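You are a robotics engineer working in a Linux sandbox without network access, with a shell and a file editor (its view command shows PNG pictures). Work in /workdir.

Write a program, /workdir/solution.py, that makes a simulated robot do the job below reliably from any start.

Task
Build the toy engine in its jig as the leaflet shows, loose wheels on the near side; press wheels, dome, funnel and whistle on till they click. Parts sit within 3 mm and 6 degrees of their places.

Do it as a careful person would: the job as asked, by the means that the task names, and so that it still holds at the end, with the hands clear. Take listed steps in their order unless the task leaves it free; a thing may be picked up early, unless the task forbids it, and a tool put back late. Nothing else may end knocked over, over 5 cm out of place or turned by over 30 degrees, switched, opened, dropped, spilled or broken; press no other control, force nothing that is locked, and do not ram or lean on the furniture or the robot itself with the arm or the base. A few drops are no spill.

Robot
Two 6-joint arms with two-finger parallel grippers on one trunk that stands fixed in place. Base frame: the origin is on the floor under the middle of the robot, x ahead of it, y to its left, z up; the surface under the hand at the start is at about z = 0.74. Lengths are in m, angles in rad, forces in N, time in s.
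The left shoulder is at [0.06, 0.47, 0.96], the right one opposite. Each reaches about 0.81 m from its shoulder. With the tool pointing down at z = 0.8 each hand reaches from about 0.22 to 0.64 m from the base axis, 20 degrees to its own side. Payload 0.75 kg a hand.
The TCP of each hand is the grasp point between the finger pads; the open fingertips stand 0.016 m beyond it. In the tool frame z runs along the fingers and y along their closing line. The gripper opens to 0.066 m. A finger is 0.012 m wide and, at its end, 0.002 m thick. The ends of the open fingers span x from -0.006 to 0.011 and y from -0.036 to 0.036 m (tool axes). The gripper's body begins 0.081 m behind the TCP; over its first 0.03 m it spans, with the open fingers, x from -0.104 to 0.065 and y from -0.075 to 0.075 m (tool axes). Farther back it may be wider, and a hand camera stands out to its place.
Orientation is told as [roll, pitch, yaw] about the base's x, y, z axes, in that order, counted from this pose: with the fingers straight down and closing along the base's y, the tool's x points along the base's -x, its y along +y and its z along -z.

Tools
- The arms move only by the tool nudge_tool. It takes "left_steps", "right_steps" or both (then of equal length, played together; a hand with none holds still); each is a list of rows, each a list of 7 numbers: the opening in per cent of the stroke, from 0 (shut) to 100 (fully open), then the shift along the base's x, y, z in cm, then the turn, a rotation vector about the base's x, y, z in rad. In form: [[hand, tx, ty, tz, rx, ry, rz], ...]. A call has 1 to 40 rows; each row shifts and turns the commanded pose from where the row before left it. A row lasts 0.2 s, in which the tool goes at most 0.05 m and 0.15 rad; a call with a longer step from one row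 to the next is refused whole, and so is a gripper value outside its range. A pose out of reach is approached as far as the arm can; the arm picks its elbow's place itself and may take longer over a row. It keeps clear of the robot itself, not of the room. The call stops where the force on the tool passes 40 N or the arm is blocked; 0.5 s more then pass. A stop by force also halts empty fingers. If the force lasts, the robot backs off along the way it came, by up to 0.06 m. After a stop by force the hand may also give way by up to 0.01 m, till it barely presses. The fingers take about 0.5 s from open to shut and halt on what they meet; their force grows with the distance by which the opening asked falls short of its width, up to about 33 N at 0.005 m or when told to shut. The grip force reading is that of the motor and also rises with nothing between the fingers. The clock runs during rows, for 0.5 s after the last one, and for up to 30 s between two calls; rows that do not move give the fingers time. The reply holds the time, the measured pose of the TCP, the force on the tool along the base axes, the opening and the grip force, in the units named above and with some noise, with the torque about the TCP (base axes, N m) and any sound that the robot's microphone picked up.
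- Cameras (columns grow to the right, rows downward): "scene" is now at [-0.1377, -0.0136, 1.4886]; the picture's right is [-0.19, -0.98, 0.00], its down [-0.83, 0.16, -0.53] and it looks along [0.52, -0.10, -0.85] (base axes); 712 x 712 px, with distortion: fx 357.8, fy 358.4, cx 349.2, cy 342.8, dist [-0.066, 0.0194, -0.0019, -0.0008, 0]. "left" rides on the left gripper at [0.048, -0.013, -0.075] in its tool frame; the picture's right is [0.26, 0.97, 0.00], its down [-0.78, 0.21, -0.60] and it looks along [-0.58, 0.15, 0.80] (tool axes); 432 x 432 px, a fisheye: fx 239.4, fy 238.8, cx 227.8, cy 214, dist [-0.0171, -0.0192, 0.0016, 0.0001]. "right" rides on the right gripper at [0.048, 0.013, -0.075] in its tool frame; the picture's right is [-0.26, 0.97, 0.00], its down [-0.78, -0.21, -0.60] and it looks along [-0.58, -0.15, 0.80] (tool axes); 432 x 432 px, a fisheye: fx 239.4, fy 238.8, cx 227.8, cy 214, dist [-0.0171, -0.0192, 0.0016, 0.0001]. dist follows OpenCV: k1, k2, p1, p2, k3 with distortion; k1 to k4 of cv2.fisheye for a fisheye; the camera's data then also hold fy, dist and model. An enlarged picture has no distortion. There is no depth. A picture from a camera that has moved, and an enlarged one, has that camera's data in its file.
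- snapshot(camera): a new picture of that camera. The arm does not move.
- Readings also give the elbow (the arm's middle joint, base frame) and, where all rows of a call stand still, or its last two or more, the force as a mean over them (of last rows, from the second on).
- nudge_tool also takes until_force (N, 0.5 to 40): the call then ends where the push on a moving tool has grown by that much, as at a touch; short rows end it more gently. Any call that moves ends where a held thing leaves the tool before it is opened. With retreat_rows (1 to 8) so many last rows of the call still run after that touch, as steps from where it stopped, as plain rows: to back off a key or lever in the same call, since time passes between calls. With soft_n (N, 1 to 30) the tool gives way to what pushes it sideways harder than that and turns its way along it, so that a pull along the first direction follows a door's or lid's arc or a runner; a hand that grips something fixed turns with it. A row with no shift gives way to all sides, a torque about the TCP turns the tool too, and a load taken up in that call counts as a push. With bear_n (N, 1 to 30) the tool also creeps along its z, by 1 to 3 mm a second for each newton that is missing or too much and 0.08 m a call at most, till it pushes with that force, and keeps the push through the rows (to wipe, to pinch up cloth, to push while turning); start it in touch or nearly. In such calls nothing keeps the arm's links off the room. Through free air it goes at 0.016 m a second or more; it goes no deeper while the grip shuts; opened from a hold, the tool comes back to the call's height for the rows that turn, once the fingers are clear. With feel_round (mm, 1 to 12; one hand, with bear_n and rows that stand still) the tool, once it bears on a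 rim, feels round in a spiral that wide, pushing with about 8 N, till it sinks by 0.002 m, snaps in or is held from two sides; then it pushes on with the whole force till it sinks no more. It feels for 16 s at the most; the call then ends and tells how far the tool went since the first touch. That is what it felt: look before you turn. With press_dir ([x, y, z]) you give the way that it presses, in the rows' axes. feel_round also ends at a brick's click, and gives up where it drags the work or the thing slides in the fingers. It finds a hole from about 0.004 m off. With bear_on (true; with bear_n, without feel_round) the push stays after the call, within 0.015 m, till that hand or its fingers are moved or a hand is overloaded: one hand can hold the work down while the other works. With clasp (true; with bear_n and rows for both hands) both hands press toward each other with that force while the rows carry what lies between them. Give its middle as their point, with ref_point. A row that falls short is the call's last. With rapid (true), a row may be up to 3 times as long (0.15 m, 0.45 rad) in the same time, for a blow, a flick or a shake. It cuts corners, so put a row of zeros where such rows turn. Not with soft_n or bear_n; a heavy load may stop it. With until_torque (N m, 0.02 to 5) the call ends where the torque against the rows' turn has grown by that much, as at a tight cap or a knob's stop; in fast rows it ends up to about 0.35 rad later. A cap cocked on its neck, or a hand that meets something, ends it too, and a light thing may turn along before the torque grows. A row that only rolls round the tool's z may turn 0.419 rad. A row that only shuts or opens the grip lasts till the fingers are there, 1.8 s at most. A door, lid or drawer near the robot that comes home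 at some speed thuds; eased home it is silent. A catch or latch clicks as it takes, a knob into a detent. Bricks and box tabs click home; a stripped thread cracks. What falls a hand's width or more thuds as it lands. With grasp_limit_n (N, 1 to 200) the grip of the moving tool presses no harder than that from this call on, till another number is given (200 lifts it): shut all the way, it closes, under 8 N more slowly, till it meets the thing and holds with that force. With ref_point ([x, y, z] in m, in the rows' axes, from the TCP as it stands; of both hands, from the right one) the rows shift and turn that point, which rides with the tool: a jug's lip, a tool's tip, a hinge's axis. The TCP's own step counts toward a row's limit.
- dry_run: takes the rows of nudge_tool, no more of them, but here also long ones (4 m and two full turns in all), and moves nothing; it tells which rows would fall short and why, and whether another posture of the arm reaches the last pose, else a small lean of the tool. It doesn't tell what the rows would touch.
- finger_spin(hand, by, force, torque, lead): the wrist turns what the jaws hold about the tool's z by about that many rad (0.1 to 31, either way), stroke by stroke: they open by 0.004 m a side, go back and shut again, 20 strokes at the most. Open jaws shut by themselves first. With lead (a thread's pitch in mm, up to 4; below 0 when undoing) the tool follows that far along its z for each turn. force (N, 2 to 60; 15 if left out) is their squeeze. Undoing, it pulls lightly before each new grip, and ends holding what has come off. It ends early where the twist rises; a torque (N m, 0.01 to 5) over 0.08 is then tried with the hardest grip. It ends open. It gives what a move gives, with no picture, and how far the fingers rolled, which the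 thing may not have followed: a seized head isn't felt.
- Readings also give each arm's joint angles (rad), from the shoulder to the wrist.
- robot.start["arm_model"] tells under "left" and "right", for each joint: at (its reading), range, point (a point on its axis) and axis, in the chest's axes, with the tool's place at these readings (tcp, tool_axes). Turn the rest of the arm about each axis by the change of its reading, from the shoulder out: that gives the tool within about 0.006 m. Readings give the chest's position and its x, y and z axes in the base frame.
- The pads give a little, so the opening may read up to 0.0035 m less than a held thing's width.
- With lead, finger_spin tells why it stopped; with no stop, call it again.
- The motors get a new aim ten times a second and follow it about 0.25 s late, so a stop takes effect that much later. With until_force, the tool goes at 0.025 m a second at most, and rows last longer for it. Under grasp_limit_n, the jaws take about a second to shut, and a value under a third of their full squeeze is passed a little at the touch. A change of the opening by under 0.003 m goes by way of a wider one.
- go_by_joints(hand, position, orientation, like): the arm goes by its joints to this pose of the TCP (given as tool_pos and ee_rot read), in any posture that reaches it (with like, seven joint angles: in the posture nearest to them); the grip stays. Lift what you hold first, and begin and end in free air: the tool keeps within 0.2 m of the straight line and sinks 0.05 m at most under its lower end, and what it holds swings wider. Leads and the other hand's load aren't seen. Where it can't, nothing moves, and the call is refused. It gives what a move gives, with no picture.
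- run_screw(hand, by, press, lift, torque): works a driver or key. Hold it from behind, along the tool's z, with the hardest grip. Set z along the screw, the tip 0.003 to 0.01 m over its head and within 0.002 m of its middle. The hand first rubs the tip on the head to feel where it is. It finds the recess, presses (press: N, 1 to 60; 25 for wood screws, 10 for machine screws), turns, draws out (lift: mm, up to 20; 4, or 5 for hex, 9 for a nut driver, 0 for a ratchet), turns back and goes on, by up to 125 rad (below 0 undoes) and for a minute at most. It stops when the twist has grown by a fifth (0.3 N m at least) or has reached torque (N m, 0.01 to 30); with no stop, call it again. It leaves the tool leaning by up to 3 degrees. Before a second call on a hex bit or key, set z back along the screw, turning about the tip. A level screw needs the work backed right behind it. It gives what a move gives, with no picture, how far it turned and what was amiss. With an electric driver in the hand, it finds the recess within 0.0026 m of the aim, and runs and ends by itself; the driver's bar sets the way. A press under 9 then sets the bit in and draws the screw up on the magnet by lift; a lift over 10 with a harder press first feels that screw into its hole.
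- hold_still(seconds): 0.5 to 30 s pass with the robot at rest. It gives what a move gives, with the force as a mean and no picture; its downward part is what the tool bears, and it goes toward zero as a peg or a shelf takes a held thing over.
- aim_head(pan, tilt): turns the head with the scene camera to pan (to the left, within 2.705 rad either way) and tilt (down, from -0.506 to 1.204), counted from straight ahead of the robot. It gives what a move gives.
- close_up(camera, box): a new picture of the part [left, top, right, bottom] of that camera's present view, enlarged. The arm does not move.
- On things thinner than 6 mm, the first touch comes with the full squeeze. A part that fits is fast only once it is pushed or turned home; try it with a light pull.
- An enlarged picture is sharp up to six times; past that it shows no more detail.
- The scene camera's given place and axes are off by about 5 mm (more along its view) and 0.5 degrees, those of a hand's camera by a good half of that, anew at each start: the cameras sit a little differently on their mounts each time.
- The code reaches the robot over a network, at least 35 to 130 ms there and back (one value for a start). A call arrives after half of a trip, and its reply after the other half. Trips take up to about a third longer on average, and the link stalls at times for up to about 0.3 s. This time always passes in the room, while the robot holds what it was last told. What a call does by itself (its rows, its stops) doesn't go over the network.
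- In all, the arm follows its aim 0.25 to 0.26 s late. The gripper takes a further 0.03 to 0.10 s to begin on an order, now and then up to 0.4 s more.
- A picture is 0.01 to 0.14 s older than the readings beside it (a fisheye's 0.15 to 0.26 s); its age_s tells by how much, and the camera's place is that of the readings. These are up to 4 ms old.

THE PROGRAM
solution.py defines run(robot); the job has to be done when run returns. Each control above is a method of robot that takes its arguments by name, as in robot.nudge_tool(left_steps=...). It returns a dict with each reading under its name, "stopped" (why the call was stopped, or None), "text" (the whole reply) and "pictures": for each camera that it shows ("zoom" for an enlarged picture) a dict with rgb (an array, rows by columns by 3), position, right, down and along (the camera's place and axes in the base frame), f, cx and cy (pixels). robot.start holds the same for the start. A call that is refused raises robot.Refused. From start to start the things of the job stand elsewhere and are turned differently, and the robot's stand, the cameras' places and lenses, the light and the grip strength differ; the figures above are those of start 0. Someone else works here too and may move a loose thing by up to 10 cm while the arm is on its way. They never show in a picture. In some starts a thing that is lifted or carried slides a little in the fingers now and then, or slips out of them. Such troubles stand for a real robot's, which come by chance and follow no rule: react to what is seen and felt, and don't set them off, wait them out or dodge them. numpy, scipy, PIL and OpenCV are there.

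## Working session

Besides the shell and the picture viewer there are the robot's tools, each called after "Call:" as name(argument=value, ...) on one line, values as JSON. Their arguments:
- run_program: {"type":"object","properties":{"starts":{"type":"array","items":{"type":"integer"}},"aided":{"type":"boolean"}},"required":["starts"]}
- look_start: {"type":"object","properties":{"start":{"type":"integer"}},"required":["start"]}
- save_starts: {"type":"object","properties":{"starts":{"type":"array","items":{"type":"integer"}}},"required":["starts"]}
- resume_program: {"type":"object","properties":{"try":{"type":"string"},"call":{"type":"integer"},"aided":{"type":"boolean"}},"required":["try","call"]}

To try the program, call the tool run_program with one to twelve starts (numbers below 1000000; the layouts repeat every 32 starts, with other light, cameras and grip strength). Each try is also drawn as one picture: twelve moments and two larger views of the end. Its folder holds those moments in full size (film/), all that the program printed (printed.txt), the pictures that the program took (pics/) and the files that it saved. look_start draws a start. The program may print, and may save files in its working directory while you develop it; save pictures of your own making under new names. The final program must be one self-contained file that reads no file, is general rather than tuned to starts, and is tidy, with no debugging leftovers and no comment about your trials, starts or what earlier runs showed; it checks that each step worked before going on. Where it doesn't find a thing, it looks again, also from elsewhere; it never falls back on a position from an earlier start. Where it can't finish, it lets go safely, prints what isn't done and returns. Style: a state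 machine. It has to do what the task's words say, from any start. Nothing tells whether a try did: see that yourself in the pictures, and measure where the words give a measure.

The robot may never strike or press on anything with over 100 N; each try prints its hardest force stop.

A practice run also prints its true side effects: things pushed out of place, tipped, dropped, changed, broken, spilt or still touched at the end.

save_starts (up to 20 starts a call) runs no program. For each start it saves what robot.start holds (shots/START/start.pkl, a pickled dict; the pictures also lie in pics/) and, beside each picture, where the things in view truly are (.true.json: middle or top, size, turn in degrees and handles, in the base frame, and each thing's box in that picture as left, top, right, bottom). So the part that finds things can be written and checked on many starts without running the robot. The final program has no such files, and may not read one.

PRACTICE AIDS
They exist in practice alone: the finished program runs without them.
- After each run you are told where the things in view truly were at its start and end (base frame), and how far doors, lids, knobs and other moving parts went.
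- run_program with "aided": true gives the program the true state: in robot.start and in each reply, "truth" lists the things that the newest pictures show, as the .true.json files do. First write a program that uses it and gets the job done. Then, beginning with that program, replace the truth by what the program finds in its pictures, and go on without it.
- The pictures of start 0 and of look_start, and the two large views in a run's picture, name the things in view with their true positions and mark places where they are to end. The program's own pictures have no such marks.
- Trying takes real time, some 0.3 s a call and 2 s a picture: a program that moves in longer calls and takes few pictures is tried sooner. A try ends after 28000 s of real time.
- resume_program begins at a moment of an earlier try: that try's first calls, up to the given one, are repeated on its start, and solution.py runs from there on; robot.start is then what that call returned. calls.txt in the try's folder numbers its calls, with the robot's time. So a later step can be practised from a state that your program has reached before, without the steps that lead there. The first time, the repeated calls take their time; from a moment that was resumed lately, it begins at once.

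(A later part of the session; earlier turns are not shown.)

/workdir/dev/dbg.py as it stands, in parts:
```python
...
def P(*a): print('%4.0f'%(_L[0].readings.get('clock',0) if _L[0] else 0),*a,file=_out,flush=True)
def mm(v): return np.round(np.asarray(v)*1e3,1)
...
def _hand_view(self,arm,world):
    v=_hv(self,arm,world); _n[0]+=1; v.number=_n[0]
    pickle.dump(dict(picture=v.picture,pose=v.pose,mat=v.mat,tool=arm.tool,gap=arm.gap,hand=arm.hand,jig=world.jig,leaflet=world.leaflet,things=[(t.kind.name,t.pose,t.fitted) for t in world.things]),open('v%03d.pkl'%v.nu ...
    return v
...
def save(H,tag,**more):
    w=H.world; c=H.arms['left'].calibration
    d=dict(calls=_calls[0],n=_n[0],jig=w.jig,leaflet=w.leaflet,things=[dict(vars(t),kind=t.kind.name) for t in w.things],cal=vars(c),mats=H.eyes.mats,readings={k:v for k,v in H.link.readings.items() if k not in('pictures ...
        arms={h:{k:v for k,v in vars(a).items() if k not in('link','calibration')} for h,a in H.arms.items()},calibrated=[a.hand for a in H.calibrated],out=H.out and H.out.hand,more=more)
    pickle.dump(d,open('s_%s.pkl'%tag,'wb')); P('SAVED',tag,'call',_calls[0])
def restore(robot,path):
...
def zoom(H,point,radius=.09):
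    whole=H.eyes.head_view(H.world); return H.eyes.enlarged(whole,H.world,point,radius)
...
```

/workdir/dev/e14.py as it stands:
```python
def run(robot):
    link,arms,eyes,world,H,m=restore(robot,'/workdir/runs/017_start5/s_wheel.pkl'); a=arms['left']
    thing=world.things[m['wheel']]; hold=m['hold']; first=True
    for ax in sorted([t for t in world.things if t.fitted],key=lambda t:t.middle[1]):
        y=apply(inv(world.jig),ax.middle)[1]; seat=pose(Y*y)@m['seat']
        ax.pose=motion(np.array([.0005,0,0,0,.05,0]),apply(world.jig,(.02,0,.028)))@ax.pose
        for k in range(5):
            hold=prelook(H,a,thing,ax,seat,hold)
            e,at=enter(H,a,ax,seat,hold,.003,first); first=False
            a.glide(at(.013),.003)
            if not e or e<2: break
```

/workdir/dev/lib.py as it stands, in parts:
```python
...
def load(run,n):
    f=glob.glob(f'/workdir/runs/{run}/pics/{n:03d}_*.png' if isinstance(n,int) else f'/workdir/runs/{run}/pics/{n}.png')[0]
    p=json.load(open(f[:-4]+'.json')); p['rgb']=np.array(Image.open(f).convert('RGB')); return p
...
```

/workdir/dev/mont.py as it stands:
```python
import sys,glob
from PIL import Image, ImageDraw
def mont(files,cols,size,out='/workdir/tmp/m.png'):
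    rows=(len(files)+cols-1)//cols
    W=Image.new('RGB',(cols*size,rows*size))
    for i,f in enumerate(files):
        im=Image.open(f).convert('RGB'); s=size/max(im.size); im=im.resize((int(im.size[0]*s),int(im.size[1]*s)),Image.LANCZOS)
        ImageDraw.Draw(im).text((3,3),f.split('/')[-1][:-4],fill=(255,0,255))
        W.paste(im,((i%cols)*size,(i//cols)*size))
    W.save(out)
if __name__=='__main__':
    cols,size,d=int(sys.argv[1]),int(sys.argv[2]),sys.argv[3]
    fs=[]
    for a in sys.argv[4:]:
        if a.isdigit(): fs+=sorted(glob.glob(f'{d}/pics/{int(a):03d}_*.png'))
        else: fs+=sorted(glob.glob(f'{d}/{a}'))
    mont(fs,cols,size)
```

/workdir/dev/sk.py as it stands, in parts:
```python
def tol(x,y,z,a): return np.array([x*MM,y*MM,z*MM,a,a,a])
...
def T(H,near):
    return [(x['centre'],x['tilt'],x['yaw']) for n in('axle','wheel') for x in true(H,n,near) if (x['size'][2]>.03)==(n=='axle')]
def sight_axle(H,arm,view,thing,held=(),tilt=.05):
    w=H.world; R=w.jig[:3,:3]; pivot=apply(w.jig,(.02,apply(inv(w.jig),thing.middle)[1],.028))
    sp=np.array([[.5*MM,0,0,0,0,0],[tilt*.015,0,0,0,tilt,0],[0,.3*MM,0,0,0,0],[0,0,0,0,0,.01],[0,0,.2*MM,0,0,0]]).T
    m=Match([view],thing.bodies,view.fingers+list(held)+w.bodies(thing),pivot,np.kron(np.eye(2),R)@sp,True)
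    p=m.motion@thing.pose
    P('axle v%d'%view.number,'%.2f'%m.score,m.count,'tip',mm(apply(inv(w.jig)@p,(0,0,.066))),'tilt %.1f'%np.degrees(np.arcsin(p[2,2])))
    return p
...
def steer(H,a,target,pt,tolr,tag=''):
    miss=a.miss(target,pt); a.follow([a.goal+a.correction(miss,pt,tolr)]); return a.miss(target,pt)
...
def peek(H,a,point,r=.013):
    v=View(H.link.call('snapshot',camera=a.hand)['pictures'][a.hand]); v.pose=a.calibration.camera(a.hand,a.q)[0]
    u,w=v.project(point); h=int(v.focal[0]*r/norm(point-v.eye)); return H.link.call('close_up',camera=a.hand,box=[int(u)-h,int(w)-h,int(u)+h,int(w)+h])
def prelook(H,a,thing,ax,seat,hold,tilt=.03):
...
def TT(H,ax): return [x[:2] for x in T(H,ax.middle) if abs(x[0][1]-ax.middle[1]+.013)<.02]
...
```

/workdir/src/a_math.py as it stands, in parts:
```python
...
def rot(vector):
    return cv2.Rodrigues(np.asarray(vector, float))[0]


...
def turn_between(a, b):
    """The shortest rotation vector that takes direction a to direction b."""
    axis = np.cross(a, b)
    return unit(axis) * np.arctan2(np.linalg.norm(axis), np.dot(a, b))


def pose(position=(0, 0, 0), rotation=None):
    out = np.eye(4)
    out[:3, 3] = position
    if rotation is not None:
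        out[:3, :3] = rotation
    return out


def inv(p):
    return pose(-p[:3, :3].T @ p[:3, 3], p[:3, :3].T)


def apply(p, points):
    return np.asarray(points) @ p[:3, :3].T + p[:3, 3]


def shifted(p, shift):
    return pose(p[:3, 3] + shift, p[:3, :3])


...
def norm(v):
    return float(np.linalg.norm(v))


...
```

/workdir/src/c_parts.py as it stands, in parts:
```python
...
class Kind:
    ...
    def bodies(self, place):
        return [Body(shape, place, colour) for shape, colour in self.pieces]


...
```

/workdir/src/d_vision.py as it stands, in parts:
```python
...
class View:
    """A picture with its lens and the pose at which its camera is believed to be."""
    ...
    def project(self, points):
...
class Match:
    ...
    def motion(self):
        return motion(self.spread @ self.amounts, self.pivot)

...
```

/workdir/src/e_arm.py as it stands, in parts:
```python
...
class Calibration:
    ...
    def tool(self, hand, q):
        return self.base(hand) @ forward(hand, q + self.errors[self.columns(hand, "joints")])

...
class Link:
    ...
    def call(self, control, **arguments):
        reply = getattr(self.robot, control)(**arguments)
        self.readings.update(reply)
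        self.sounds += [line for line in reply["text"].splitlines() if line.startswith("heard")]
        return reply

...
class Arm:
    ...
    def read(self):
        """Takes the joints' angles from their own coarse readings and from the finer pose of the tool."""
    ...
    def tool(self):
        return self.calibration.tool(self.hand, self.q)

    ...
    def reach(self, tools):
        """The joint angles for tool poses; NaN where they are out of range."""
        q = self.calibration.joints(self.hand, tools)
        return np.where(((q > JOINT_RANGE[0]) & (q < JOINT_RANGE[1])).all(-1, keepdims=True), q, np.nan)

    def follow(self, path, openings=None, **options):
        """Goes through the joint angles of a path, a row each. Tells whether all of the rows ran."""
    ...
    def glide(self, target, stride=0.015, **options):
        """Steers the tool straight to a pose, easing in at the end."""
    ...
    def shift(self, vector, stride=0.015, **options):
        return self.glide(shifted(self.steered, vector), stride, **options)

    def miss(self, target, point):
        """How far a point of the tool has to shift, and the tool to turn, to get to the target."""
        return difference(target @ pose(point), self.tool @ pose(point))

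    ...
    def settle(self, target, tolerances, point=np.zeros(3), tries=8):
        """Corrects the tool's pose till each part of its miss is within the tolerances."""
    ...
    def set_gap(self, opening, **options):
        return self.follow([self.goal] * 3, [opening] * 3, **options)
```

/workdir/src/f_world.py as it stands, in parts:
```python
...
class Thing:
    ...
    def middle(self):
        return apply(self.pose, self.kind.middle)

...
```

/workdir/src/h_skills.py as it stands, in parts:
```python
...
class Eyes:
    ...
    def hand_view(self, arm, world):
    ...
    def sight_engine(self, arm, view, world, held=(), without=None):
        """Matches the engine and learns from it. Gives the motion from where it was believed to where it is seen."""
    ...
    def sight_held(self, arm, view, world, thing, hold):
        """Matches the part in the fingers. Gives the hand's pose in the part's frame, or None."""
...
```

```bash
cd /workdir && cat runs/020_start5/pics/192_left.json; echo; cat runs/020_start5/pics/193_zoom.json; echo; python3 -c "
from PIL import Image; print(Image.open('runs/020_start5/pics/193_zoom.png').size)"; cat dev/build.py; cat > dev/e16.py <<'E'
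def hand_zoom(H,a,view,point,r):
    u,w=view.project(point); h=max(36,int(view.focal[0]*r/norm(point-view.eye)))
    z=View(H.link.call('close_up',camera=a.hand,box=[int(u)-h,int(w)-h,int(u)+h,int(w)+h])['pictures']['zoom'])
    z.pose=view.pose@inv(View(view.picture).pose)@z.pose; z.mat=view.mat; z.fingers=view.fingers
    _n[0]+=1; z.number=_n[0]; world=H.world
    pickle.dump(dict(picture=z.picture,pose=z.pose,mat=z.mat,tool=a.tool,gap=a.gap,hand=a.hand,jig=world.jig,leaflet=world.leaflet,things=[(t.kind.name,t.pose,t.fitted) for t in world.things],hold=H.hold,truth=H.link.readings.get('truth')),open('v%03d.pkl'%z.number,'wb'))
    return z
def run(robot):
    link,arms,eyes,world,H,m=restore(robot,'/workdir/runs/017_start5/s_wheel.pkl'); a=arms['left']
    thing=world.things[m['wheel']]; hold=m['hold']; H.hold=hold
    axs=sorted([t for t in world.things if t.fitted],key=lambda t:-t.middle[1])
    for ax in axs:
        y=apply(inv(world.jig),ax.middle)[1]; seat=pose(Y*y)@m['seat']
        ax.pose=motion(np.array([.0005,0,0,0,.05,0]),apply(world.jig,(.02,0,.028)))@ax.pose
        for off in (-X*.025+Z*.015+Y*.036,-X*.025+Z*.035):
            a.glide(pose(off)@seat@hold)
            view=eyes.hand_view(a,world); H.hold=hold=eyes.sight_held(a,view,world,thing,hold)
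            held=thing.kind.bodies(a.tool@inv(hold)); fix=eyes.sight_engine(a,view,world,held,thing); p=sight_axle(H,a,view,ax,held,.04); P(TT(H,ax))
            if off[1]: ax.pose=p
            hand_zoom(H,a,view,apply(ax.pose,(0,0,.06)),.016)
        hand_zoom(H,a,view,apply(a.tool@inv(hold),(0,0,.006)),.016)
    a.glide(pose(-X*.025)@seat@hold)
    d=ax.pose[:3,2]; tip=apply(ax.pose,(0,0,.066)); s=np.sign(seat[:3,2]@d); inner=Z*(0 if s>0 else .012); P('s',s)
    R=rot(turn_between(seat[:3,2]*s,d))@seat[:3,:3]; mouth=pose(tip-R@inner,R); pt=apply(inv(hold),inner)
    at=lambda h: pose(d*h)@mouth@hold
    a.glide(at(.013)); a.settle(at(.009),tol(2,1,1,.015),pt,4)
    h=.009
    for n in range(22):
        steer(H,a,at(h-.002),pt,tol(.6,.2,.2,.005)); ms=a.miss(at(0),pt); h=-ms[:3]@d; lat=ms[:3]+d*h
        view=eyes.hand_view(a,world); z=hand_zoom(H,a,view,apply(a.tool@inv(hold),Z*.006),.013)
        P(' v%d h'%z.number,mm(h),'lat',mm(lat[1:]),'ang',mm(ms[4:]),TT(H,ax))
        if h<-.009: break
    a.settle(pose(X*.001+Z*.0005)@seat@hold,tol(.8,.8,.8,.012),pt,5); P('level',mm(a.miss(seat@hold,pt)))
    view=eyes.hand_view(a,world); hand_zoom(H,a,view,apply(a.tool@inv(hold),Z*.006),.013); P(TT(H,ax))
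    save(H,'in',hold=hold,seat=seat,wheel=m['wheel'],axle=world.things.index(ax))
    a.set_gap(.054); a.shift(-a.tool[:3,2]*.03); thing.pose=seat; thing.fitted=True
    view=eyes.hand_view(a,world); P(TT(H,ax)); a.shift(Z*.05); zoom(H,ax.middle,.06); P(TT(H,ax))
    save(H,'on',seat=seat,wheel=m['wheel'],axle=world.things.index(ax))
E
python3 dev/build.py dbg.py sk.py e16.py
```

```text
{"position": [0.2877, -0.018, 0.7908], "right": [-0.1625, 0.9631, -0.2147], "down": [-0.0222, 0.2139, 0.9766], "along": [0.9864, 0.1634, -0.0134], "f": 239.4, "cx": 227.8, "cy": 214.0, "fy": 238.8, "dist": [-0.0171, -0.0192, 0.0016, 0.0001], "model": "fisheye", "age_s": 0.223}
{"position": [0.2877, -0.018, 0.7908], "right": [-0.1625, 0.9631, -0.2147], "down": [-0.0222, 0.2139, 0.9766], "along": [0.9864, 0.1634, -0.0134], "f": 1608.2, "cx": 200.1, "cy": 445.3, "age_s": 0.223}
(432, 432)
import sys,glob
s=''.join(open(f).read() for f in sorted(glob.glob('/workdir/src/*.py')))
for f in sys.argv[1:]: s+='\n'+open('/workdir/dev/'+f).read()
open('/workdir/solution.py','w').write(s.rstrip('\n')+'\n')
compile(s,'solution.py','exec'); print(len(s.splitlines()),'lines')
1693 lines
```

Call:
resume_program(try="017_start5", call=154, aided=true)

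```text
start 5: the program ran to its end; ended at 306 s after 102 calls; force stops 0; side effects: none; picture: runs/021_start5/film.png
truly, at the start (base frame, m): wheeled axle middle [0.278, 0.414, 0.773], turned -28.0 degrees; walnut keeper middle [0.596, 0.196, 0.749], turned 84.0 degrees; wheeled axle middle [0.232, 0.303, 0.773], turned -97.0 degrees; walnut keeper middle [0.347, 0.292, 0.749], turned 25.0 degrees; wheeled axle middle [0.498, 0.184, 0.773], turned 42.0 degrees; walnut keeper middle [0.247, 0.163, 0.749], turned -153.0 degrees; yellow buffer beam middle [0.595, 0.28, 0.75], turned 6.0 degrees; yellow buffer beam middle [0.255, 0.096, 0.75], turned -30.0 degrees; walnut footplate middle [0.34, 0.071, 0.745], turned -83.0 degrees; green boiler middle [0.58, -0.105, 0.762], turned -90.0 degrees; black smokebox middle [0.313, -0.252, 0.762], turned -66.0 degrees; blue cab middle [0.429, -0.333, 0.773], turned -97.0 degrees; white cab roof middle [0.565, 0.077, 0.745], turned 39.0 degrees; loose red wheel middle [0.422, 0.281, 0.746], turned -44.0 degrees; loose red wheel middle [0.397, 0.362, 0.746], turned 59.0 degrees; loose red wheel middle [0.257, 0.495, 0.746], turned 179.0 degrees
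truly, at the end (base frame, m): wheeled axle middle [0.43, 0.101, 0.775], turned -66.0 degrees; walnut keeper middle [0.596, 0.196, 0.749], turned 84.0 degrees; wheeled axle middle [0.429, 0.049, 0.774], turned -88.0 degrees; walnut keeper middle [0.347, 0.292, 0.749], turned 25.0 degrees; wheeled axle middle [0.487, -0.003, 0.773], turned -33.0 degrees; walnut keeper middle [0.247, 0.163, 0.749], turned -153.0 degrees; yellow buffer beam middle [0.595, 0.28, 0.75], turned 6.0 degrees; yellow buffer beam middle [0.255, 0.096, 0.75], turned -30.0 degrees; walnut footplate middle [0.34, 0.071, 0.745], turned -83.0 degrees; green boiler middle [0.58, -0.105, 0.762], turned -90.0 degrees; black smokebox middle [0.313, -0.252, 0.762], turned -66.0 degrees; blue cab middle [0.429, -0.333, 0.773], turned -97.0 degrees; white cab roof middle [0.565, 0.077, 0.745], turned 39.0 degrees; loose red wheel middle [0.422, 0.281, 0.746], turned -44.0 degrees; loose red wheel middle [0.403, -0.009, 0.761], turned 91.0 degrees; loose red wheel middle [0.257, 0.495, 0.746], turned 179.0 degrees
```

```bash
cd /workdir && cat runs/021_start5/o.txt | cut -c1-220; ls runs/021_start5/pics/*zoom.png | wc -l; python3 dev/mont.py 7 200 runs/021_start5 'pics/*zoom.png'
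```

```text
 247 axle v23 0.85 41 tip [-32.3  51.7  37.7] tilt 5.1
 247 [([0.43, 0.101, 0.775], 85)]
 250 axle v25 0.72 32 tip [-32.9  52.9  36.3] tilt 3.5
 250 [([0.43, 0.101, 0.775], 85)]
 253 axle v28 0.78 74 tip [-33.2  -0.4  35.8] tilt 3.2
 253 [([0.429, 0.049, 0.774], 87)]
 256 axle v30 0.59 36 tip [-33.1   0.1  35.7] tilt 3.0
 256 [([0.429, 0.049, 0.774], 87)]
 258 axle v33 0.63 80 tip [-33.9 -53.   34.5] tilt 1.7
 258 [([0.429, -0.003, 0.774], 88)]
 262 axle v35 0.63 36 tip [-33.9 -52.4  34.3] tilt 1.5
 262 [([0.429, -0.003, 0.774], 88)]
 263 s 1.0
 268  v39 h 7.2 lat [-1.3  0.2] ang [-4.9  2.7] [([0.429, -0.003, 0.774], 88), ([0.383, -0.003, 0.775], 89)]
 270  v41 h 5.9 lat [-0.9 -0.1] ang [-6.6  8.4] [([0.429, -0.003, 0.774], 88), ([0.384, -0.003, 0.775], 89)]
 272  v43 h 5.4 lat [ 1.  -0.6] ang [-5.9 14.7] [([0.429, -0.003, 0.774], 88), ([0.386, -0.005, 0.775], 89)]
 274  v45 h 4.8 lat [ 1.3 -0.1] ang [-10.6  14.9] [([0.429, -0.003, 0.774], 88), ([0.385, -0.005, 0.775], 88)]
 276  v47 h 2.9 lat [-0.5 -0.3] ang [-11.9  11. ] [([0.429, -0.003, 0.774], 88), ([0.388, -0.003, 0.775], 88)]
 278  v49 h 1.3 lat [-0.8 -0.7] ang [-13.9  14. ] [([0.429, -0.003, 0.774], 88), ([0.389, -0.004, 0.776], 88)]
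 280  v51 h 1.2 lat [-0.9  2.5] ang [-13.5  16.1] [([0.429, -0.003, 0.774], 88), ([0.389, -0.003, 0.772], 88)]
 282  v53 h -0.4 lat [0.3 0.6] ang [-9.5 10.6] [([0.43, -0.003, 0.775], 84), ([0.391, -0.004, 0.775], 88)]
 284  v55 h -2.3 lat [ 0.6 -1.5] ang [-4.4 14.4] [([0.393, -0.005, 0.776], 89)]
 286  v57 h -2.3 lat [-0.7  0.7] ang [-6.8 21.9] [([0.393, -0.003, 0.774], 89)]
 289  v59 h -3.9 lat [-0.2  0.3] ang [-7.6 20.9] [([0.394, -0.004, 0.775], 89)]
 291  v61 h -4.9 lat [ 1.2 -2. ] ang [-4.4 19.3] [([0.395, -0.005, 0.777], 89)]
 293  v63 h -5.7 lat [-1.2 -0.2] ang [-8.1 18.9] [([0.396, -0.002, 0.774], 88)]
 295  v65 h -7.1 lat [-0.5  1.9] ang [-8.1 27.3] [([0.397, -0.003, 0.773], 88)]
 297  v67 h -9.2 lat [ 0.2 -0.6] ang [ 0.1 18.7] [([0.399, -0.003, 0.775], 89)]
 298 level [-0.5  0.4 -0.2  4.  -9.9  3.2]
 299 [([0.403, -0.003, 0.773], 90)]
 299 SAVED in call 249
 304 [([0.403, -0.009, 0.761], 90)]
 306 [([0.403, -0.009, 0.761], 90)]
 306 SAVED on call 256
26
```

View /workdir/tmp/m.png

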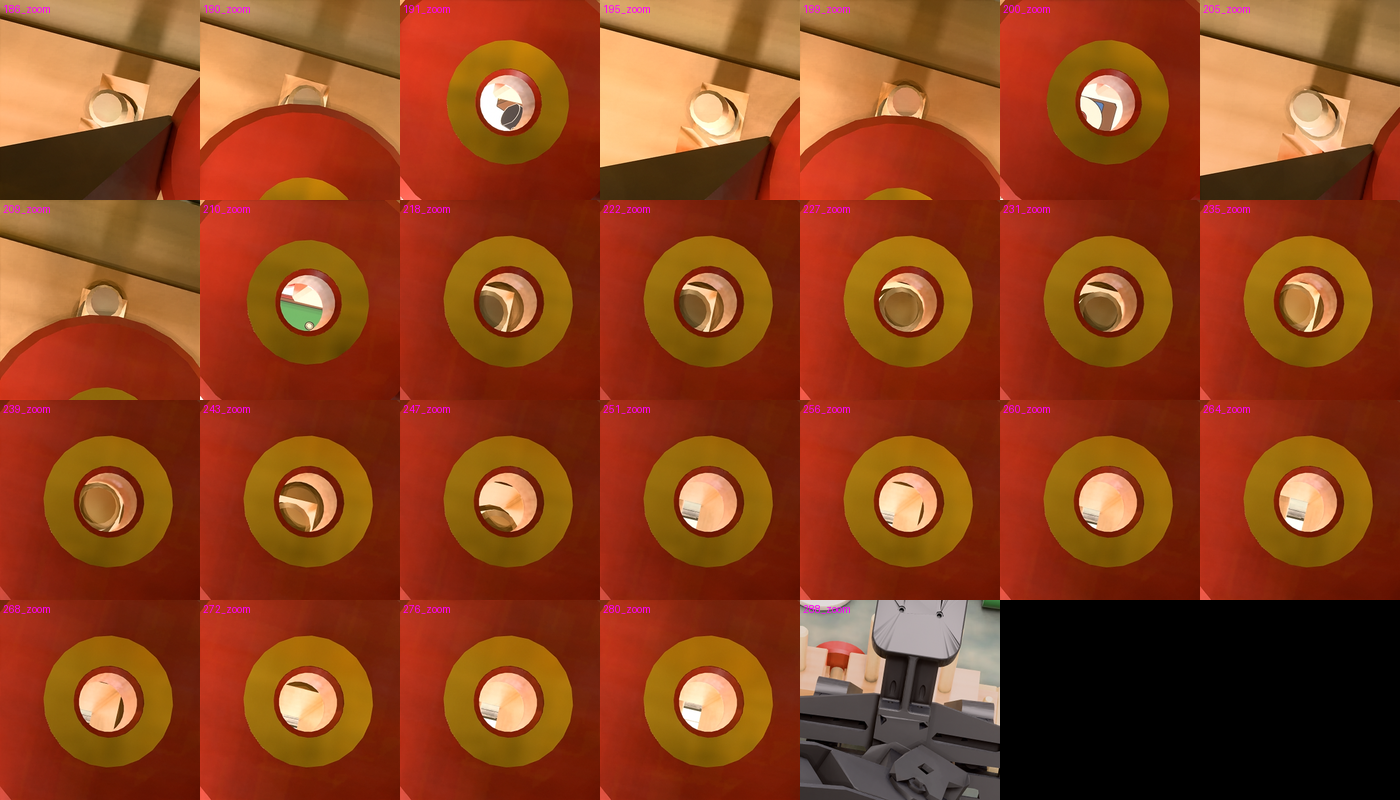

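```bash
cd /workdir && cat > dev/e17.py <<'E'
def run(robot):
    link,arms,eyes,world,H,m=restore(robot,'/workdir/runs/017_start5/s_wheel.pkl'); a=arms['left']
    hold=m['hold']; base=pose(-X*.03+Z*.01)@m['seat']@hold; a.glide(base); log=[]; rnd=np.random.default_rng(0)
    for name,length,shares in (('12x1',.012,[1]),('12x3',.012,[1/3,2/3,1]),('6x1',.006,[1]),('24x1',.024,[1]),('12x8',.012,np.arange(1,9)/8)):
        for vary in (0,1):
            for n in range(6 if not vary else 10):
                end=shifted(base,rnd.uniform(-.004,.004,3)*vary)
                a.follow(a.reach(np.array([shifted(end,-X*(length+.012))]*2+[shifted(end,-X*length)])))
                q0,g0=a.q.copy(),a.goal.copy()
                a.follow(a.reach(np.array([shifted(end,-X*length*(1-s)) for s in shares])))
                q1=a.q.copy(); miss=a.miss(end,np.array([0,0,.012])); 
                if n<2: link.call('hold_still',seconds=1); a.read()
                log.append((name,vary,g0,q0,a.goal.copy(),q1,miss,a.q.copy()))
    pickle.dump(log,open('log.pkl','wb'))
E
python3 dev/build.py dbg.py sk.py e17.py
```

```text
1669 lines
```

Call:
resume_program(try="017_start5", call=154, aided=false)

```text
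start 5: the program ran to its end; ended at 467 s after 181 calls; force stops 0; side effects: en wheel2 is still touched; picture: runs/022_start5/film.png
truly, at the start (base frame, m): wheeled axle middle [0.278, 0.414, 0.773], turned -28.0 degrees; walnut keeper middle [0.596, 0.196, 0.749], turned 84.0 degrees; wheeled axle middle [0.232, 0.303, 0.773], turned -97.0 degrees; walnut keeper middle [0.347, 0.292, 0.749], turned 25.0 degrees; wheeled axle middle [0.498, 0.184, 0.773], turned 42.0 degrees; walnut keeper middle [0.247, 0.163, 0.749], turned -153.0 degrees; yellow buffer beam middle [0.595, 0.28, 0.75], turned 6.0 degrees; yellow buffer beam middle [0.255, 0.096, 0.75], turned -30.0 degrees; walnut footplate middle [0.34, 0.071, 0.745], turned -83.0 degrees; green boiler middle [0.58, -0.105, 0.762], turned -90.0 degrees; black smokebox middle [0.313, -0.252, 0.762], turned -66.0 degrees; blue cab middle [0.429, -0.333, 0.773], turned -97.0 degrees; white cab roof middle [0.565, 0.077, 0.745], turned 39.0 degrees; loose red wheel middle [0.422, 0.281, 0.746], turned -44.0 degrees; loose red wheel middle [0.397, 0.362, 0.746], turned 59.0 degrees; loose red wheel middle [0.257, 0.495, 0.746], turned 179.0 degrees
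truly, at the end (base frame, m): wheeled axle middle [0.43, 0.101, 0.775], turned -67.0 degrees; walnut keeper middle [0.596, 0.196, 0.749], turned 84.0 degrees; wheeled axle middle [0.429, 0.049, 0.774], turned -88.0 degrees; walnut keeper middle [0.347, 0.292, 0.749], turned 25.0 degrees; wheeled axle middle [0.429, -0.003, 0.774], turned -86.0 degrees; walnut keeper middle [0.247, 0.163, 0.749], turned -153.0 degrees; yellow buffer beam middle [0.595, 0.28, 0.75], turned 6.0 degrees; yellow buffer beam middle [0.255, 0.096, 0.75], turned -30.0 degrees; walnut footplate middle [0.34, 0.071, 0.745], turned -83.0 degrees; green boiler middle [0.58, -0.105, 0.762], turned -90.0 degrees; black smokebox middle [0.313, -0.252, 0.762], turned -66.0 degrees; blue cab middle [0.429, -0.333, 0.773], turned -97.0 degrees; white cab roof middle [0.565, 0.077, 0.745], turned 39.0 degrees; loose red wheel middle [0.422, 0.281, 0.746], turned -44.0 degrees; loose red wheel middle [0.373, 0.049, 0.781], turned 91.0 degrees; loose red wheel middle [0.257, 0.495, 0.746], turned 179.0 degrees
```

```bash
cd /workdir && cat > tmp/t.py <<'E'
import pickle,numpy as np,itertools,sys
np.set_printoptions(precision=1,suppress=True,linewidth=200)
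log=pickle.load(open(sys.argv[1],'rb'))
for tag,g in itertools.groupby(log,key=lambda r:r[:2]):
    g=list(g); e=np.array([r[5]-r[4] for r in g])*1e3; m=np.array([r[6] for r in g])*1e3
    print(tag,'step',(g[0][4]-g[0][2])*1e3,'\n   jerr mean',e.mean(0),'sd',e.std(0,ddof=1),' miss mean',m.mean(0)[:3],'sd',np.round(m.std(0,ddof=1)[:3],2).tolist(),'creep',(g[0][7]-g[0][5])*1e3)
    if tag==('12x1',0) or tag==('12x1',1): print(e)
E
python3 tmp/t.py runs/022_start5/log.pkl
```

```text
('12x1', 0) step [ 26.1   7.  -16.5  10.9 -14.1  15.8] 
   jerr mean [ 0.9 -5.3  8.6 -3.8  1.9 -2.8] sd [2.2 2.9 3.5 2.4 1.7 4.4]  miss mean [ 0.4 -3.  -0.4] sd [0.77, 0.94, 0.71] creep [-0.   0.7 -1.3  0.6 -0.2  0.8]
[[-2.  -1.8  5.2 -2.3  4.9 -7.7]
 [ 1.3 -7.1  9.1 -6.7  1.   2.2]
 [-0.9 -9.6 14.5 -1.   3.  -7.5]
 [ 1.1 -2.6  6.  -4.1  1.2  0.5]
 [ 4.5 -5.2 10.5 -2.3  1.  -4.6]
 [ 1.2 -5.6  6.4 -6.4  0.2  0.4]]
('12x1', 1) step [ 26.1   6.9 -16.3  11.1 -14.   15.7] 
   jerr mean [ 2.4 -6.2  7.4 -3.8  0.6 -0.4] sd [2.  3.9 5.5 1.3 2.9 3.3]  miss mean [-0.3 -2.7 -0.9] sd [1.12, 0.89, 0.72] creep [ 0.   0.2 -0.5  0.3 -0.5  0. ]
[[  3.4  -3.7   0.2  -5.1   4.6   6.1]
 [  5.2  -1.6  -0.7  -3.4  -1.7   2.6]
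 [  2.4  -1.5   2.   -2.4   3.6   1. ]
 [  4.7  -7.    8.6  -2.7  -1.5  -1.4]
 [  1.2  -8.8  10.2  -4.6   0.3  -0.8]
 [  3.2  -3.3   6.5  -1.8   0.8  -1. ]
 [  1.3  -6.6   6.9  -5.2  -1.8  -1.3]
 [ -0.6  -8.1  13.8  -3.3   1.2  -6.8]
 [  3.6 -14.2  15.3  -5.3  -4.1  -0.8]
 [ -0.4  -7.3  10.6  -4.3   4.3  -2. ]]
('12x3', 0) step [ 26.1   7.  -16.5  10.9 -14.1  15.8] 
   jerr mean [-0.5 -9.4 11.4 -3.7  0.7 -3.1] sd [1.9 2.7 2.8 2.9 2.9 4.6]  miss mean [ 1.1 -2.6 -1.5] sd [0.63, 0.32, 0.68] creep [ 0.3  0.4 -1.2 -0.3 -0.3 -0.2]
('12x3', 1) step [ 26.4   6.8 -16.2  11.5 -14.1  15.5] 
   jerr mean [  3.  -11.2  12.3  -2.2  -2.7  -2.6] sd [1.4 2.4 3.4 4.5 1.9 5.4]  miss mean [-0.2 -3.  -2. ] sd [0.62, 0.61, 0.68] creep [-0.1  1.9 -2.2  0.1 -0.4  0. ]
('6x1', 0) step [13.   3.6 -8.5  5.3 -7.   8. ] 
   jerr mean [ 3.2 -9.6 12.8 -3.6 -2.2 -1.8] sd [1.6 2.3 2.7 2.1 2.2 3.5]  miss mean [-0.1 -3.7 -1. ] sd [0.74, 0.38, 0.74] creep [ 0.3  0.1  0.   1.5 -1.6 -0.3]
('6x1', 1) step [13.   3.7 -8.6  5.1 -7.1  8.2] 
   jerr mean [  4.8 -14.3  17.7  -1.   -5.   -2.5] sd [2.4 2.7 5.4 4.6 3.2 8.3]  miss mean [-0.4 -4.3 -2. ] sd [0.87, 1.33, 1.07] creep [ 0.   0.8 -1.4 -0.1  0.3  0.1]
('24x1', 0) step [ 52.6  13.3 -31.4  23.  -28.3  30.7] 
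   jerr mean [  8.2 -13.6  16.2  -2.3  -5.   -2.5] sd [2.6 3.6 6.4 5.7 3.5 8.6]  miss mean [-1.9 -5.1 -2. ] sd [1.05, 1.27, 1.44] creep [-0.3  1.2 -3.3 -0.2  0.3  3.1]
('24x1', 1) step [ 53.1  13.3 -31.4  23.6 -28.4  30.5] 
   jerr mean [ 14.5 -13.3  16.5   1.3  -9.1  -0.5] sd [2.4 4.8 6.2 3.7 2.7 5.7]  miss mean [-4.4 -6.2 -1.6] sd [1.0, 1.28, 1.1] creep [-0.1  1.  -0.1  4.8 -1.7 -0.2]
('12x8', 0) step [ 26.1   7.  -16.5  10.9 -14.1  15.8] 
   jerr mean [ 4.4 -7.4 13.   3.2 -4.5 -8.2] sd [1.9 2.2 3.6 3.8 1.8 4.7]  miss mean [-0.7 -3.4 -0.3] sd [0.78, 0.68, 0.51] creep [ 0.1  0.5 -1.1 -0.1 -0.1  0.1]
('12x8', 1) step [ 26.2   6.8 -16.2  11.2 -14.   15.6] 
   jerr mean [ -1.7   0.2   6.7   5.8   0.8 -14.5] sd [3.2 4.5 3.1 3.5 3.9 7.4]  miss mean [ 0.9 -1.2  1. ] sd [0.98, 0.96, 1.19] creep [ 0.   0.2 -0.6  0.3 -0.5  0. ]
```

```bash
cd /workdir && cat > tmp/t.py <<'E'
import pickle,numpy as np,itertools,sys
np.set_printoptions(precision=2,suppress=True,linewidth=200)
log=pickle.load(open(sys.argv[1],'rb'))
e=np.array([r[5]-r[4] for r in log])*1e3; m=np.array([r[6] for r in log])*1e3
e0=np.array([r[3]-r[2] for r in log])*1e3
for lag in (1,2,3,5,8,12,20): print(lag,'joint',(e[lag:]-e[:-lag]).std(0),'cart',(m[lag:]-m[:-lag]).std(0))
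print('within stroke', (e-e0).std(0),(e-e0).mean(0))
for k in range(5): print(log[16*k][0],(e-e0)[16*k:16*k+16].std(0),(e-e0)[16*k:16*k+16].mean(0))
print(np.round(m[:,:],1)[::2].T)
E
python3 tmp/t.py runs/022_start5/log.pkl; head -c 1500 runs/022_start5/printed.txt
```

```text
1 joint [3.13 3.78 5.08 4.45 4.11 6.91] cart [1.19 1.14 1.06 3.41 3.15 2.46]
2 joint [3.35 4.19 5.78 4.93 3.49 7.91] cart [1.36 1.19 1.19 3.32 2.6  2.44]
3 joint [3.91 4.41 6.17 5.66 4.36 8.28] cart [1.48 1.46 1.37 3.27 3.18 2.66]
5 joint [4.49 5.03 6.96 4.96 4.62 8.31] cart [1.74 1.56 1.46 3.34 3.12 2.87]
8 joint [5.62 5.23 6.21 5.4  4.86 8.57] cart [2.1  1.75 1.41 3.48 3.44 3.58]
12 joint [7.33 6.63 7.26 5.33 5.53 8.76] cart [2.68 2.18 1.51 3.44 4.04 3.63]
20 joint [8.21 8.53 8.7  4.43 5.95 8.13] cart [2.82 2.83 1.86 3.31 4.57 4.06]
within stroke [2.73 2.73 4.48 3.29 2.47 4.54] [-1.1  -0.07 -0.8  -0.89  0.27  0.96]
12x1 [1.63 2.21 4.48 3.38 2.35 5.3 ] [-0.32 -1.86  1.25 -0.23  0.23  0.53]
12x3 [1.72 2.61 4.22 3.2  2.49 3.52] [-2.61  0.54 -1.58 -1.24  0.64  0.95]
6x1 [1.49 2.49 3.7  2.52 1.39 4.14] [-1.39  0.89 -1.79 -0.46 -0.31  1.99]
24x1 [3.14 2.68 4.14 4.09 3.19 5.15] [ 1.68 -0.46  0.65 -1.94  0.22  0.35]
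12x8 [2.41 2.67 4.54 2.72 2.49 4.18] [-2.87  0.53 -2.53 -0.57  0.57  0.98]
[[ 1.1  1.2 -0.9 -1.6 -1.   0.4  0.4  0.   1.2  0.1  1.5  0.6  0.8  0.4 -0.6 -0.7  0.3 -1.5  0.3 -0.2  0.4  0.9 -0.9 -1.3 -1.1 -3.4 -2.4 -5.7 -3.6 -4.2 -3.5 -5.8 -1.5 -1.2  0.1 -1.2  0.5  1.9  0.9
   2.1]
 [-1.9 -3.6 -4.5 -1.8 -2.  -2.8 -1.9 -3.8 -2.5 -3.2 -2.8 -3.  -3.3 -2.2 -2.7 -3.6 -4.4 -3.4 -3.7 -3.7 -4.1 -3.9 -5.5 -7.1 -6.3 -5.7 -4.5 -8.  -8.1 -6.2 -5.2 -4.2 -4.7 -3.2 -2.8 -2.6 -1.8 -1.2 -1.2
  -0.6]
 [ 0.1 -1.5  0.1 -1.8 -0.4 -1.4 -0.8 -2.3 -2.  -1.6 -2.6 -1.7 -1.3 -2.3 -1.4 -2.5 -0.7 -0.1 -0.7 -3.  -3.4 -2.1 -0.1 -0.7 -1.4  0.4 -3.1 -3.2 -1.2 -1.5 -2.8 -0.9 -1.  -0.5  0.3  0.2 -0.4  0.4  2.2
   2.3]
 [ 1.4  0.3 -1.3 -2.6 -2.4  0.   2.5  2.4  1.5  3.5  2.9  3.5  2.4  1.   2.4  4.4 -2.5 -1.3  4.3  1.3  2.3  0.4  5.  -0.6  5.7  2.4 -1.5 -0.5  3.7 -3.   1.2  0.9  4.6  1.6  4.9  4.3 -0.2  2.8  6.8
   5.6]
 [ 0.8 -0.  -2.3  1.   0.7 -3.  -4.4 -6.2 -4.2 -4.3 -0.7 -6.6 -1.7 -4.3 -1.8 -4.5 -6.  -5.8 -6.7 -6.  -7.3 -5.6 -2.8 -9.3 -5.3 -5.  -4.6 -8.3 -7.4 -5.2 -6.1 -1.6 -1.3 -2.8 -1.5 -4.5  1.1  1.7  5.6
   5.8]
 [-7.1 -6.  -9.5 -6.8 -5.9 -5.3 -5.  -5.6 -7.3 -5.1 -3.9 -4.7 -2.2 -5.1 -5.  -2.7 -6.3 -5.8 -5.7 -4.2 -1.5 -2.5 -8.  -5.2 -6.  -9.7 -8.3 -7.  -9.6 -4.8 -8.6 -7.  -4.4 -5.  -1.2 -0.8 -2.7 -1.8 -4.
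  -2.2]]
```

```bash
cd /workdir && cat > dev/e18.py <<'E'
def run(robot):
    link,arms,eyes,world,H,m=restore(robot,'/workdir/runs/017_start5/s_wheel.pkl'); a=arms['left']
    hold=m['hold']; base=pose(-X*.05+Z*.03)@m['seat']@hold; a.glide(base); log=[]
    z=[0]*7; R=lambda x=0,y=0,w=0,r=0:[0,x,y,w,0,0,r]
    ob=[R(-2,0,1),R(-1,0,0),R(3,0,-1)]
    for name,rows,opt in (('zero',[z],{}),('tiny',[R(.001)],{}),('small',[R(.05),R(-.05)],{}),('rot',[R(r=.001)],{}),('outback',ob,{}),('outback+still',ob+[z]*6,{}),('until',ob,dict(until_force=30)),('rapid',ob,dict(rapid=True)),('soft',ob,dict(soft_n=30))):
        for n in range(12):
            r=link.call('nudge_tool',left_steps=rows,**opt); a.read(); q=a.q.copy()
            if n==0: print(r['text'])
            r2=link.call('hold_still',seconds=.5)
            log.append((name,np.r_[r['left_tool_pos'],r['left_ee_rot']],np.r_[r2['left_force'],r2['left_ft_torque']],q))
    pickle.dump(log,open('log.pkl','wb'))
E
python3 dev/build.py dbg.py sk.py e18.py
```

```text
1667 lines
```

Call:
resume_program(try="017_start5", call=154, aided=false)

```text
start 5: the program ran to its end; ended at 512 s after 217 calls; force stops 0; side effects: en wheel2 is still touched; picture: runs/023_start5/film.png
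truly, at the start (base frame, m): wheeled axle middle [0.278, 0.414, 0.773], turned -28.0 degrees; walnut keeper middle [0.596, 0.196, 0.749], turned 84.0 degrees; wheeled axle middle [0.232, 0.303, 0.773], turned -97.0 degrees; walnut keeper middle [0.347, 0.292, 0.749], turned 25.0 degrees; wheeled axle middle [0.498, 0.184, 0.773], turned 42.0 degrees; walnut keeper middle [0.247, 0.163, 0.749], turned -153.0 degrees; yellow buffer beam middle [0.595, 0.28, 0.75], turned 6.0 degrees; yellow buffer beam middle [0.255, 0.096, 0.75], turned -30.0 degrees; walnut footplate middle [0.34, 0.071, 0.745], turned -83.0 degrees; green boiler middle [0.58, -0.105, 0.762], turned -90.0 degrees; black smokebox middle [0.313, -0.252, 0.762], turned -66.0 degrees; blue cab middle [0.429, -0.333, 0.773], turned -97.0 degrees; white cab roof middle [0.565, 0.077, 0.745], turned 39.0 degrees; loose red wheel middle [0.422, 0.281, 0.746], turned -44.0 degrees; loose red wheel middle [0.397, 0.362, 0.746], turned 59.0 degrees; loose red wheel middle [0.257, 0.495, 0.746], turned 179.0 degrees
truly, at the end (base frame, m): wheeled axle middle [0.43, 0.101, 0.775], turned -67.0 degrees; walnut keeper middle [0.596, 0.196, 0.749], turned 84.0 degrees; wheeled axle middle [0.429, 0.049, 0.774], turned -88.0 degrees; walnut keeper middle [0.347, 0.292, 0.749], turned 25.0 degrees; wheeled axle middle [0.429, -0.003, 0.774], turned -86.0 degrees; yellow buffer beam middle [0.595, 0.28, 0.75], turned 6.0 degrees; yellow buffer beam middle [0.255, 0.096, 0.75], turned -30.0 degrees; walnut footplate middle [0.34, 0.071, 0.745], turned -83.0 degrees; green boiler middle [0.58, -0.105, 0.762], turned -90.0 degrees; black smokebox middle [0.313, -0.252, 0.762], turned -66.0 degrees; blue cab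 middle [0.429, -0.333, 0.773], turned -97.0 degrees; white cab roof middle [0.565, 0.077, 0.745], turned 39.0 degrees; loose red wheel middle [0.422, 0.281, 0.746], turned -44.0 degrees; loose red wheel middle [0.35, 0.05, 0.81], turned 92.0 degrees; loose red wheel middle [0.257, 0.495, 0.746], turned 179.0 degrees; yellow dome middle [0.249, -0.358, 0.752], turned 157.0 degrees
 [0.0, 1.0, 0.0], [0.0, 0.0, 1.0]]
head pan, tilt: [0.183, 0.937]
clock: 409.7
left_tool_pos: [0.336, 0.0485, 0.8185]
left_ee_rot: [-0.051, -0.972, 0.064]
left_force: [-2.4, 3.8, 2.8]
left_ft_torque: [0.05, -0.02, 0.14]
left_finger_gap: 0.0409
left_gripper_force: 30.8
left_joint angles: [1.314, 0.686, 0.0, 1.724, -1.3, 0.979, 2.285]
left_elbow: [0.1197, 0.245, 1.152]
right_tool_pos: [0.2476, -0.5491, 1.1171]
right_ee_rot: [-0.002, 0.002, -0.003]
right_force: [0.7, -0.2, 0.5]
right_ft_torque: [0.01, 0.01, -0.03]
right_finger_gap: 0.066
right_gripper_force: 0.0
right_joint angles: [-0.396, -0.492, 0.0, 1.848, -0.003, 1.789, -0.394]
right_elbow: [-0.0238, -0.4367, 1.253]
left joints allow a turn about the tool's z of: [2.793, -0.698]
chest position: [0.0001, 0.0001, 0.96]
chest axes: [[1.0, 0.0, 0.0], [0.0, 1.0, 0.0], [0.0, 0.0, 1.0]]
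head pan, tilt: [0.183, 0.937]
clock: 458.5
left_tool_pos: [0.3369, 0.0501, 0.8212]
left_ee_rot: [-0.054, -0.972, 0.075]
left_force: [-0.9, 4.3, 2.1]
left_ft_torque: [0.01, 0.0, 0.18]
left_finger_gap: 0.0409
left_gripper_force: 30.5
left_joint angles: [1.311, 0.679, 0.0, 1.726, -1.295, 0.983, 2.281]
left_elbow: [0.1179, 0.2435, 1.1571]
right_tool_pos: [0.2476, -0.5491, 1.1171]
right_ee_rot: [-0.002, 0.002, -0.003]
right_force: [-0.1, -0.2, -0.2]
right_ft_torque: [0.02, 0.0, -0.01]
right_finger_gap: 0.066
right_gripper_force: 0.1
right_joint angles: [-0.396, -0.492, 0.0, 1.848, -0.003, 1.789, -0.394]
right_elbow: [-0.0238, -0.4367, 1.253]
left joints allow a turn about the tool's z of: [2.618, -0.698]
chest position: [0.0001, 0.0001, 0.96]
chest axes: [[1.0, 0.0, 0.0], [0.0, 1.0, 0.0], [0.0, 0.0, 1.0]]
head pan, tilt: [0.183, 0.937]
clock: 485.9
left_tool_pos: [0.3379, 0.0489, 0.8207]
left_ee_rot: [-0.052, -0.972, 0.073]
left_force: [-0.7, 4.8, 2.5]
left_ft_torque: [0.03, 0.02, 0.14]
left_finger_gap: 0.0409
left_gripper_force: 30.3
left_joint angles: [1.309, 0.682, 0.0, 1.721, -1.295, 0.983, 2.276]
left_elbow: [0.1221, 0.2417, 1.1573]
right_tool_pos: [0.2476, -0.5491, 1.1171]
right_ee_rot: [-0.002, 0.002, -0.003]
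right_force: [0.5, 0.4, 0.7]
right_ft_torque: [0.02, 0.03, -0.02]
right_finger_gap: 0.066
right_gripper_force: 0.2
right_joint angles: [-0.396, -0.492, 0.0, 1.848, -0.003, 1.789, -0.394]
right_elbow: [-0.0238, -0.4367, 1.253]
left joints allow a turn about the tool's z of: [2.793, -0.698]
chest position: [0.0001, 0.0001, 0.96]
chest axes: [[1.0, 0.0, 0.0], [0.0, 1.0, 0.0], [0.0, 0.0, 1.0]]
head pan, tilt: [0.183, 0.937]
```

```bash
cd /workdir && cat > tmp/t.py <<'E'
import pickle,numpy as np,itertools,sys
np.set_printoptions(precision=1,suppress=True,linewidth=200)
log=pickle.load(open(sys.argv[1],'rb'))
for tag,g in itertools.groupby(log,key=lambda r:r[0]):
    g=list(g); p=np.array([r[1] for r in g])*1e3; f=np.array([r[2] for r in g])
    print(tag,'diff sd',np.diff(p[1:],axis=0).std(0),'F diff sd',np.round(np.diff(f,axis=0).std(0),2).tolist())
    print((p-p[0])[:,:3].T)
E
python3 tmp/t.py runs/023_start5/log.pkl; grep -v "^left\|^right\|^chest\|^head\|^clock" runs/023_start5/printed.txt | head
```

```text
zero diff sd [0.1 0.1 0.1 0.8 0.  1.1] F diff sd [0.35, 0.64, 0.44, 0.04, 0.02, 0.02]
[[ 0.   0.   0.1  0.1 -0.1 -0.1 -0.1  0.2  0.2  0.1  0.1  0.1]
 [ 0.   0.2  0.2  0.3  0.5  0.5  0.6  0.5  0.5  0.8  0.8  0.8]
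 [ 0.   0.3  0.4  0.7  1.2  1.4  1.7  1.8  2.   2.3  2.5  2.7]]
tiny diff sd [0.1 0.1 0.1 0.7 0.6 0.8] F diff sd [0.4, 0.93, 0.7, 0.02, 0.03, 0.03]
[[ 0.   0.   0.1  0.1 -0.1 -0.1 -0.1 -0.1 -0.1 -0.1 -0.1  0. ]
 [ 0.   0.  -0.1 -0.1  0.1  0.1  0.   0.   0.   0.  -0.1 -0.1]
 [ 0.   0.2  0.3  0.5  0.8  0.9  1.1  1.2  1.3  1.4  1.5  1.7]]
small diff sd [0.1 0.1 0.2 0.8 0.  0.8] F diff sd [0.77, 2.25, 1.05, 0.03, 0.04, 0.07]
[[ 0.   0.  -0.1  0.   0.   0.1  0.1  0.1  0.1  0.   0.   0. ]
 [ 0.  -0.1 -0.1 -0.3 -0.2 -0.2 -0.2 -0.1 -0.2 -0.3 -0.2 -0.1]
 [ 0.   0.1  0.2  0.5  0.5  1.   1.2  1.2  1.4  1.2  1.3  1.3]]
rot diff sd [0.1 0.2 0.2 1.1 0.6 2.2] F diff sd [0.75, 1.03, 0.68, 0.04, 0.03, 0.05]
[[ 0.   0.   0.   0.   0.   0.5  0.6  0.6  0.6  0.6  0.6  0.6]
 [ 0.   0.1  0.2  0.2  0.3  0.9  0.7  0.6  0.5  0.4  0.  -0.1]
 [ 0.   0.1  0.1  0.1  0.2  1.   1.2  1.3  1.4  1.5  1.9  2. ]]
outback diff sd [1.3 1.3 1.5 2.9 0.  3.3] F diff sd [0.62, 0.8, 0.66, 0.04, 0.03, 0.02]
[[ 0.  -0.3  2.2  2.   0.9 -0.4 -0.4  1.9  2.4  1.2  1.   0.5]
 [ 0.  -0.9 -0.6 -1.9 -0.8 -1.9  0.5 -1.5 -1.2 -1.8 -0.2 -0.4]
 [ 0.  -0.4  1.3 -0.5  0.4  2.1  0.9 -1.1 -1.8 -0.5 -0.6  1.7]]
outback+still diff sd [1.  1.  1.4 3.4 0.  4.3] F diff sd [0.83, 1.1, 0.49, 0.02, 0.04, 0.03]
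[[ 0.  -1.2  0.2 -0.7 -1.8 -2.3 -0.2 -1.4 -1.  -0.8 -1.3 -1.2]
 [ 0.   0.2 -0.7 -0.7  0.5  0.3  0.1  1.  -1.2 -0.1 -1.1 -0.5]
 [ 0.  -0.9  0.1 -0.6 -2.1 -3.2 -0.5 -1.  -2.1 -2.4 -0.8 -2.7]]
until diff sd [1.6 0.7 0.9 2.3 0.  2.2] F diff sd [0.89, 0.64, 0.73, 0.03, 0.02, 0.03]
[[ 0.   2.2 -0.3  2.6  1.3  0.   0.1  1.8  1.9  2.5  0.7  1.9]
 [ 0.   1.4  1.7  1.1 -0.1 -1.   0.6  0.7  0.3  0.   0.   0.4]
 [ 0.   2.   2.9  3.1  4.9  3.6  4.   3.6  3.9  2.5  1.9  1.9]]
rapid diff sd [1.2 1.1 1.1 2.8 0.  3.6] F diff sd [1.02, 0.62, 0.49, 0.02, 0.03, 0.02]
[[ 0.   2.4  0.5  1.9  2.9  1.5  0.9 -0.3  1.2  2.4  2.4  1.1]
 [ 0.   0.5  0.5 -0.4  1.   0.5  1.8  2.   1.3 -0.8 -2.  -1.2]
 [ 0.  -0.2 -0.4 -1.9 -2.2 -1.  -1.3 -1.4 -2.   0.5 -0.4 -0.4]]
soft diff sd [0.4 0.5 0.4 1.  0.  1.5] F diff sd [0.56, 0.91, 0.52, 0.03, 0.01, 0.03]
[[ 0.   0.3  0.1  0.1  0.2  0.7  0.1  0.   0.5 -0.2  0.1  0.2]
 [ 0.  -0.2  0.6  0.2 -0.2  0.7 -0.1  0.5  0.5  0.3  0.2  0.6]
 [ 0.   0.6  0.4  0.2  0.2  0.7  0.1  0.6  0.4  0.  -0.2  0.5]]
```

```bash
cd /workdir && cat > dev/e17.py <<'E'
def run(robot):
    link,arms,eyes,world,H,m=restore(robot,'/workdir/runs/017_start5/s_wheel.pkl'); a=arms['left']
    hold=m['hold']; base=pose(-X*.035+Z*.01)@m['seat']@hold; a.glide(base); log=[]; rnd=np.random.default_rng(0); o=dict(soft_n=30); pt=np.array([0,0,.012])
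    for name,length,shares in (('12x1',.012,[1]),('12x3',.012,[1/3,2/3,1]),('6x1',.006,[1])):
        for vary in (1,):
            for n in range(10):
                end=shifted(base,rnd.uniform(-.004,.004,3)*vary)
                a.follow(a.reach(np.array([shifted(end,-X*(length+.012))]*2+[shifted(end,-X*length)])),**o)
                q0,g0=a.q.copy(),a.goal.copy(); t=link.readings['clock']
                a.follow(a.reach(np.array([shifted(end,-X*length*(1-s)) for s in shares])),**o)
                q1=a.q.copy(); miss=a.miss(end,pt); 
                if n<2: P(name,link.readings['clock']-t); link.call('hold_still',seconds=1); a.read()
                log.append((name,vary,g0,q0,a.goal.copy(),q1,miss,a.q.copy()))
    for step in (.001,.002,.003):
      for rep in range(2):
        a.glide(shifted(base,-X*.012),**o); ms=[]
        for n in range(12):
            end=shifted(base,-X*.012+X*step*(n+1)); a.glide(end,**o); ms.append(a.miss(end,pt))
        P('steps',step,'\n',mm(ms).T[:3])
    pickle.dump(log,open('log.pkl','wb'))
E
python3 dev/build.py dbg.py sk.py e17.py; cat > tmp/t.py <<'E'
import pickle,numpy as np,itertools,sys
np.set_printoptions(precision=1,suppress=True,linewidth=200)
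log=pickle.load(open(sys.argv[1],'rb'))
for tag,g in itertools.groupby(log,key=lambda r:r[:2]):
    g=list(g); e=np.array([r[5]-r[4] for r in g])*1e3; m=np.array([r[6] for r in g])*1e3
    print(tag,'step',(g[0][4]-g[0][2])*1e3,'\n   jerr mean',e.mean(0),'sd',e.std(0,ddof=1),' miss mean',m.mean(0)[:3],'sd',np.round(m.std(0,ddof=1)[:3],2).tolist(),'creep',(g[0][7]-g[0][5])*1e3)
    print(m.T[:3])
E
```

```text
1675 lines
```

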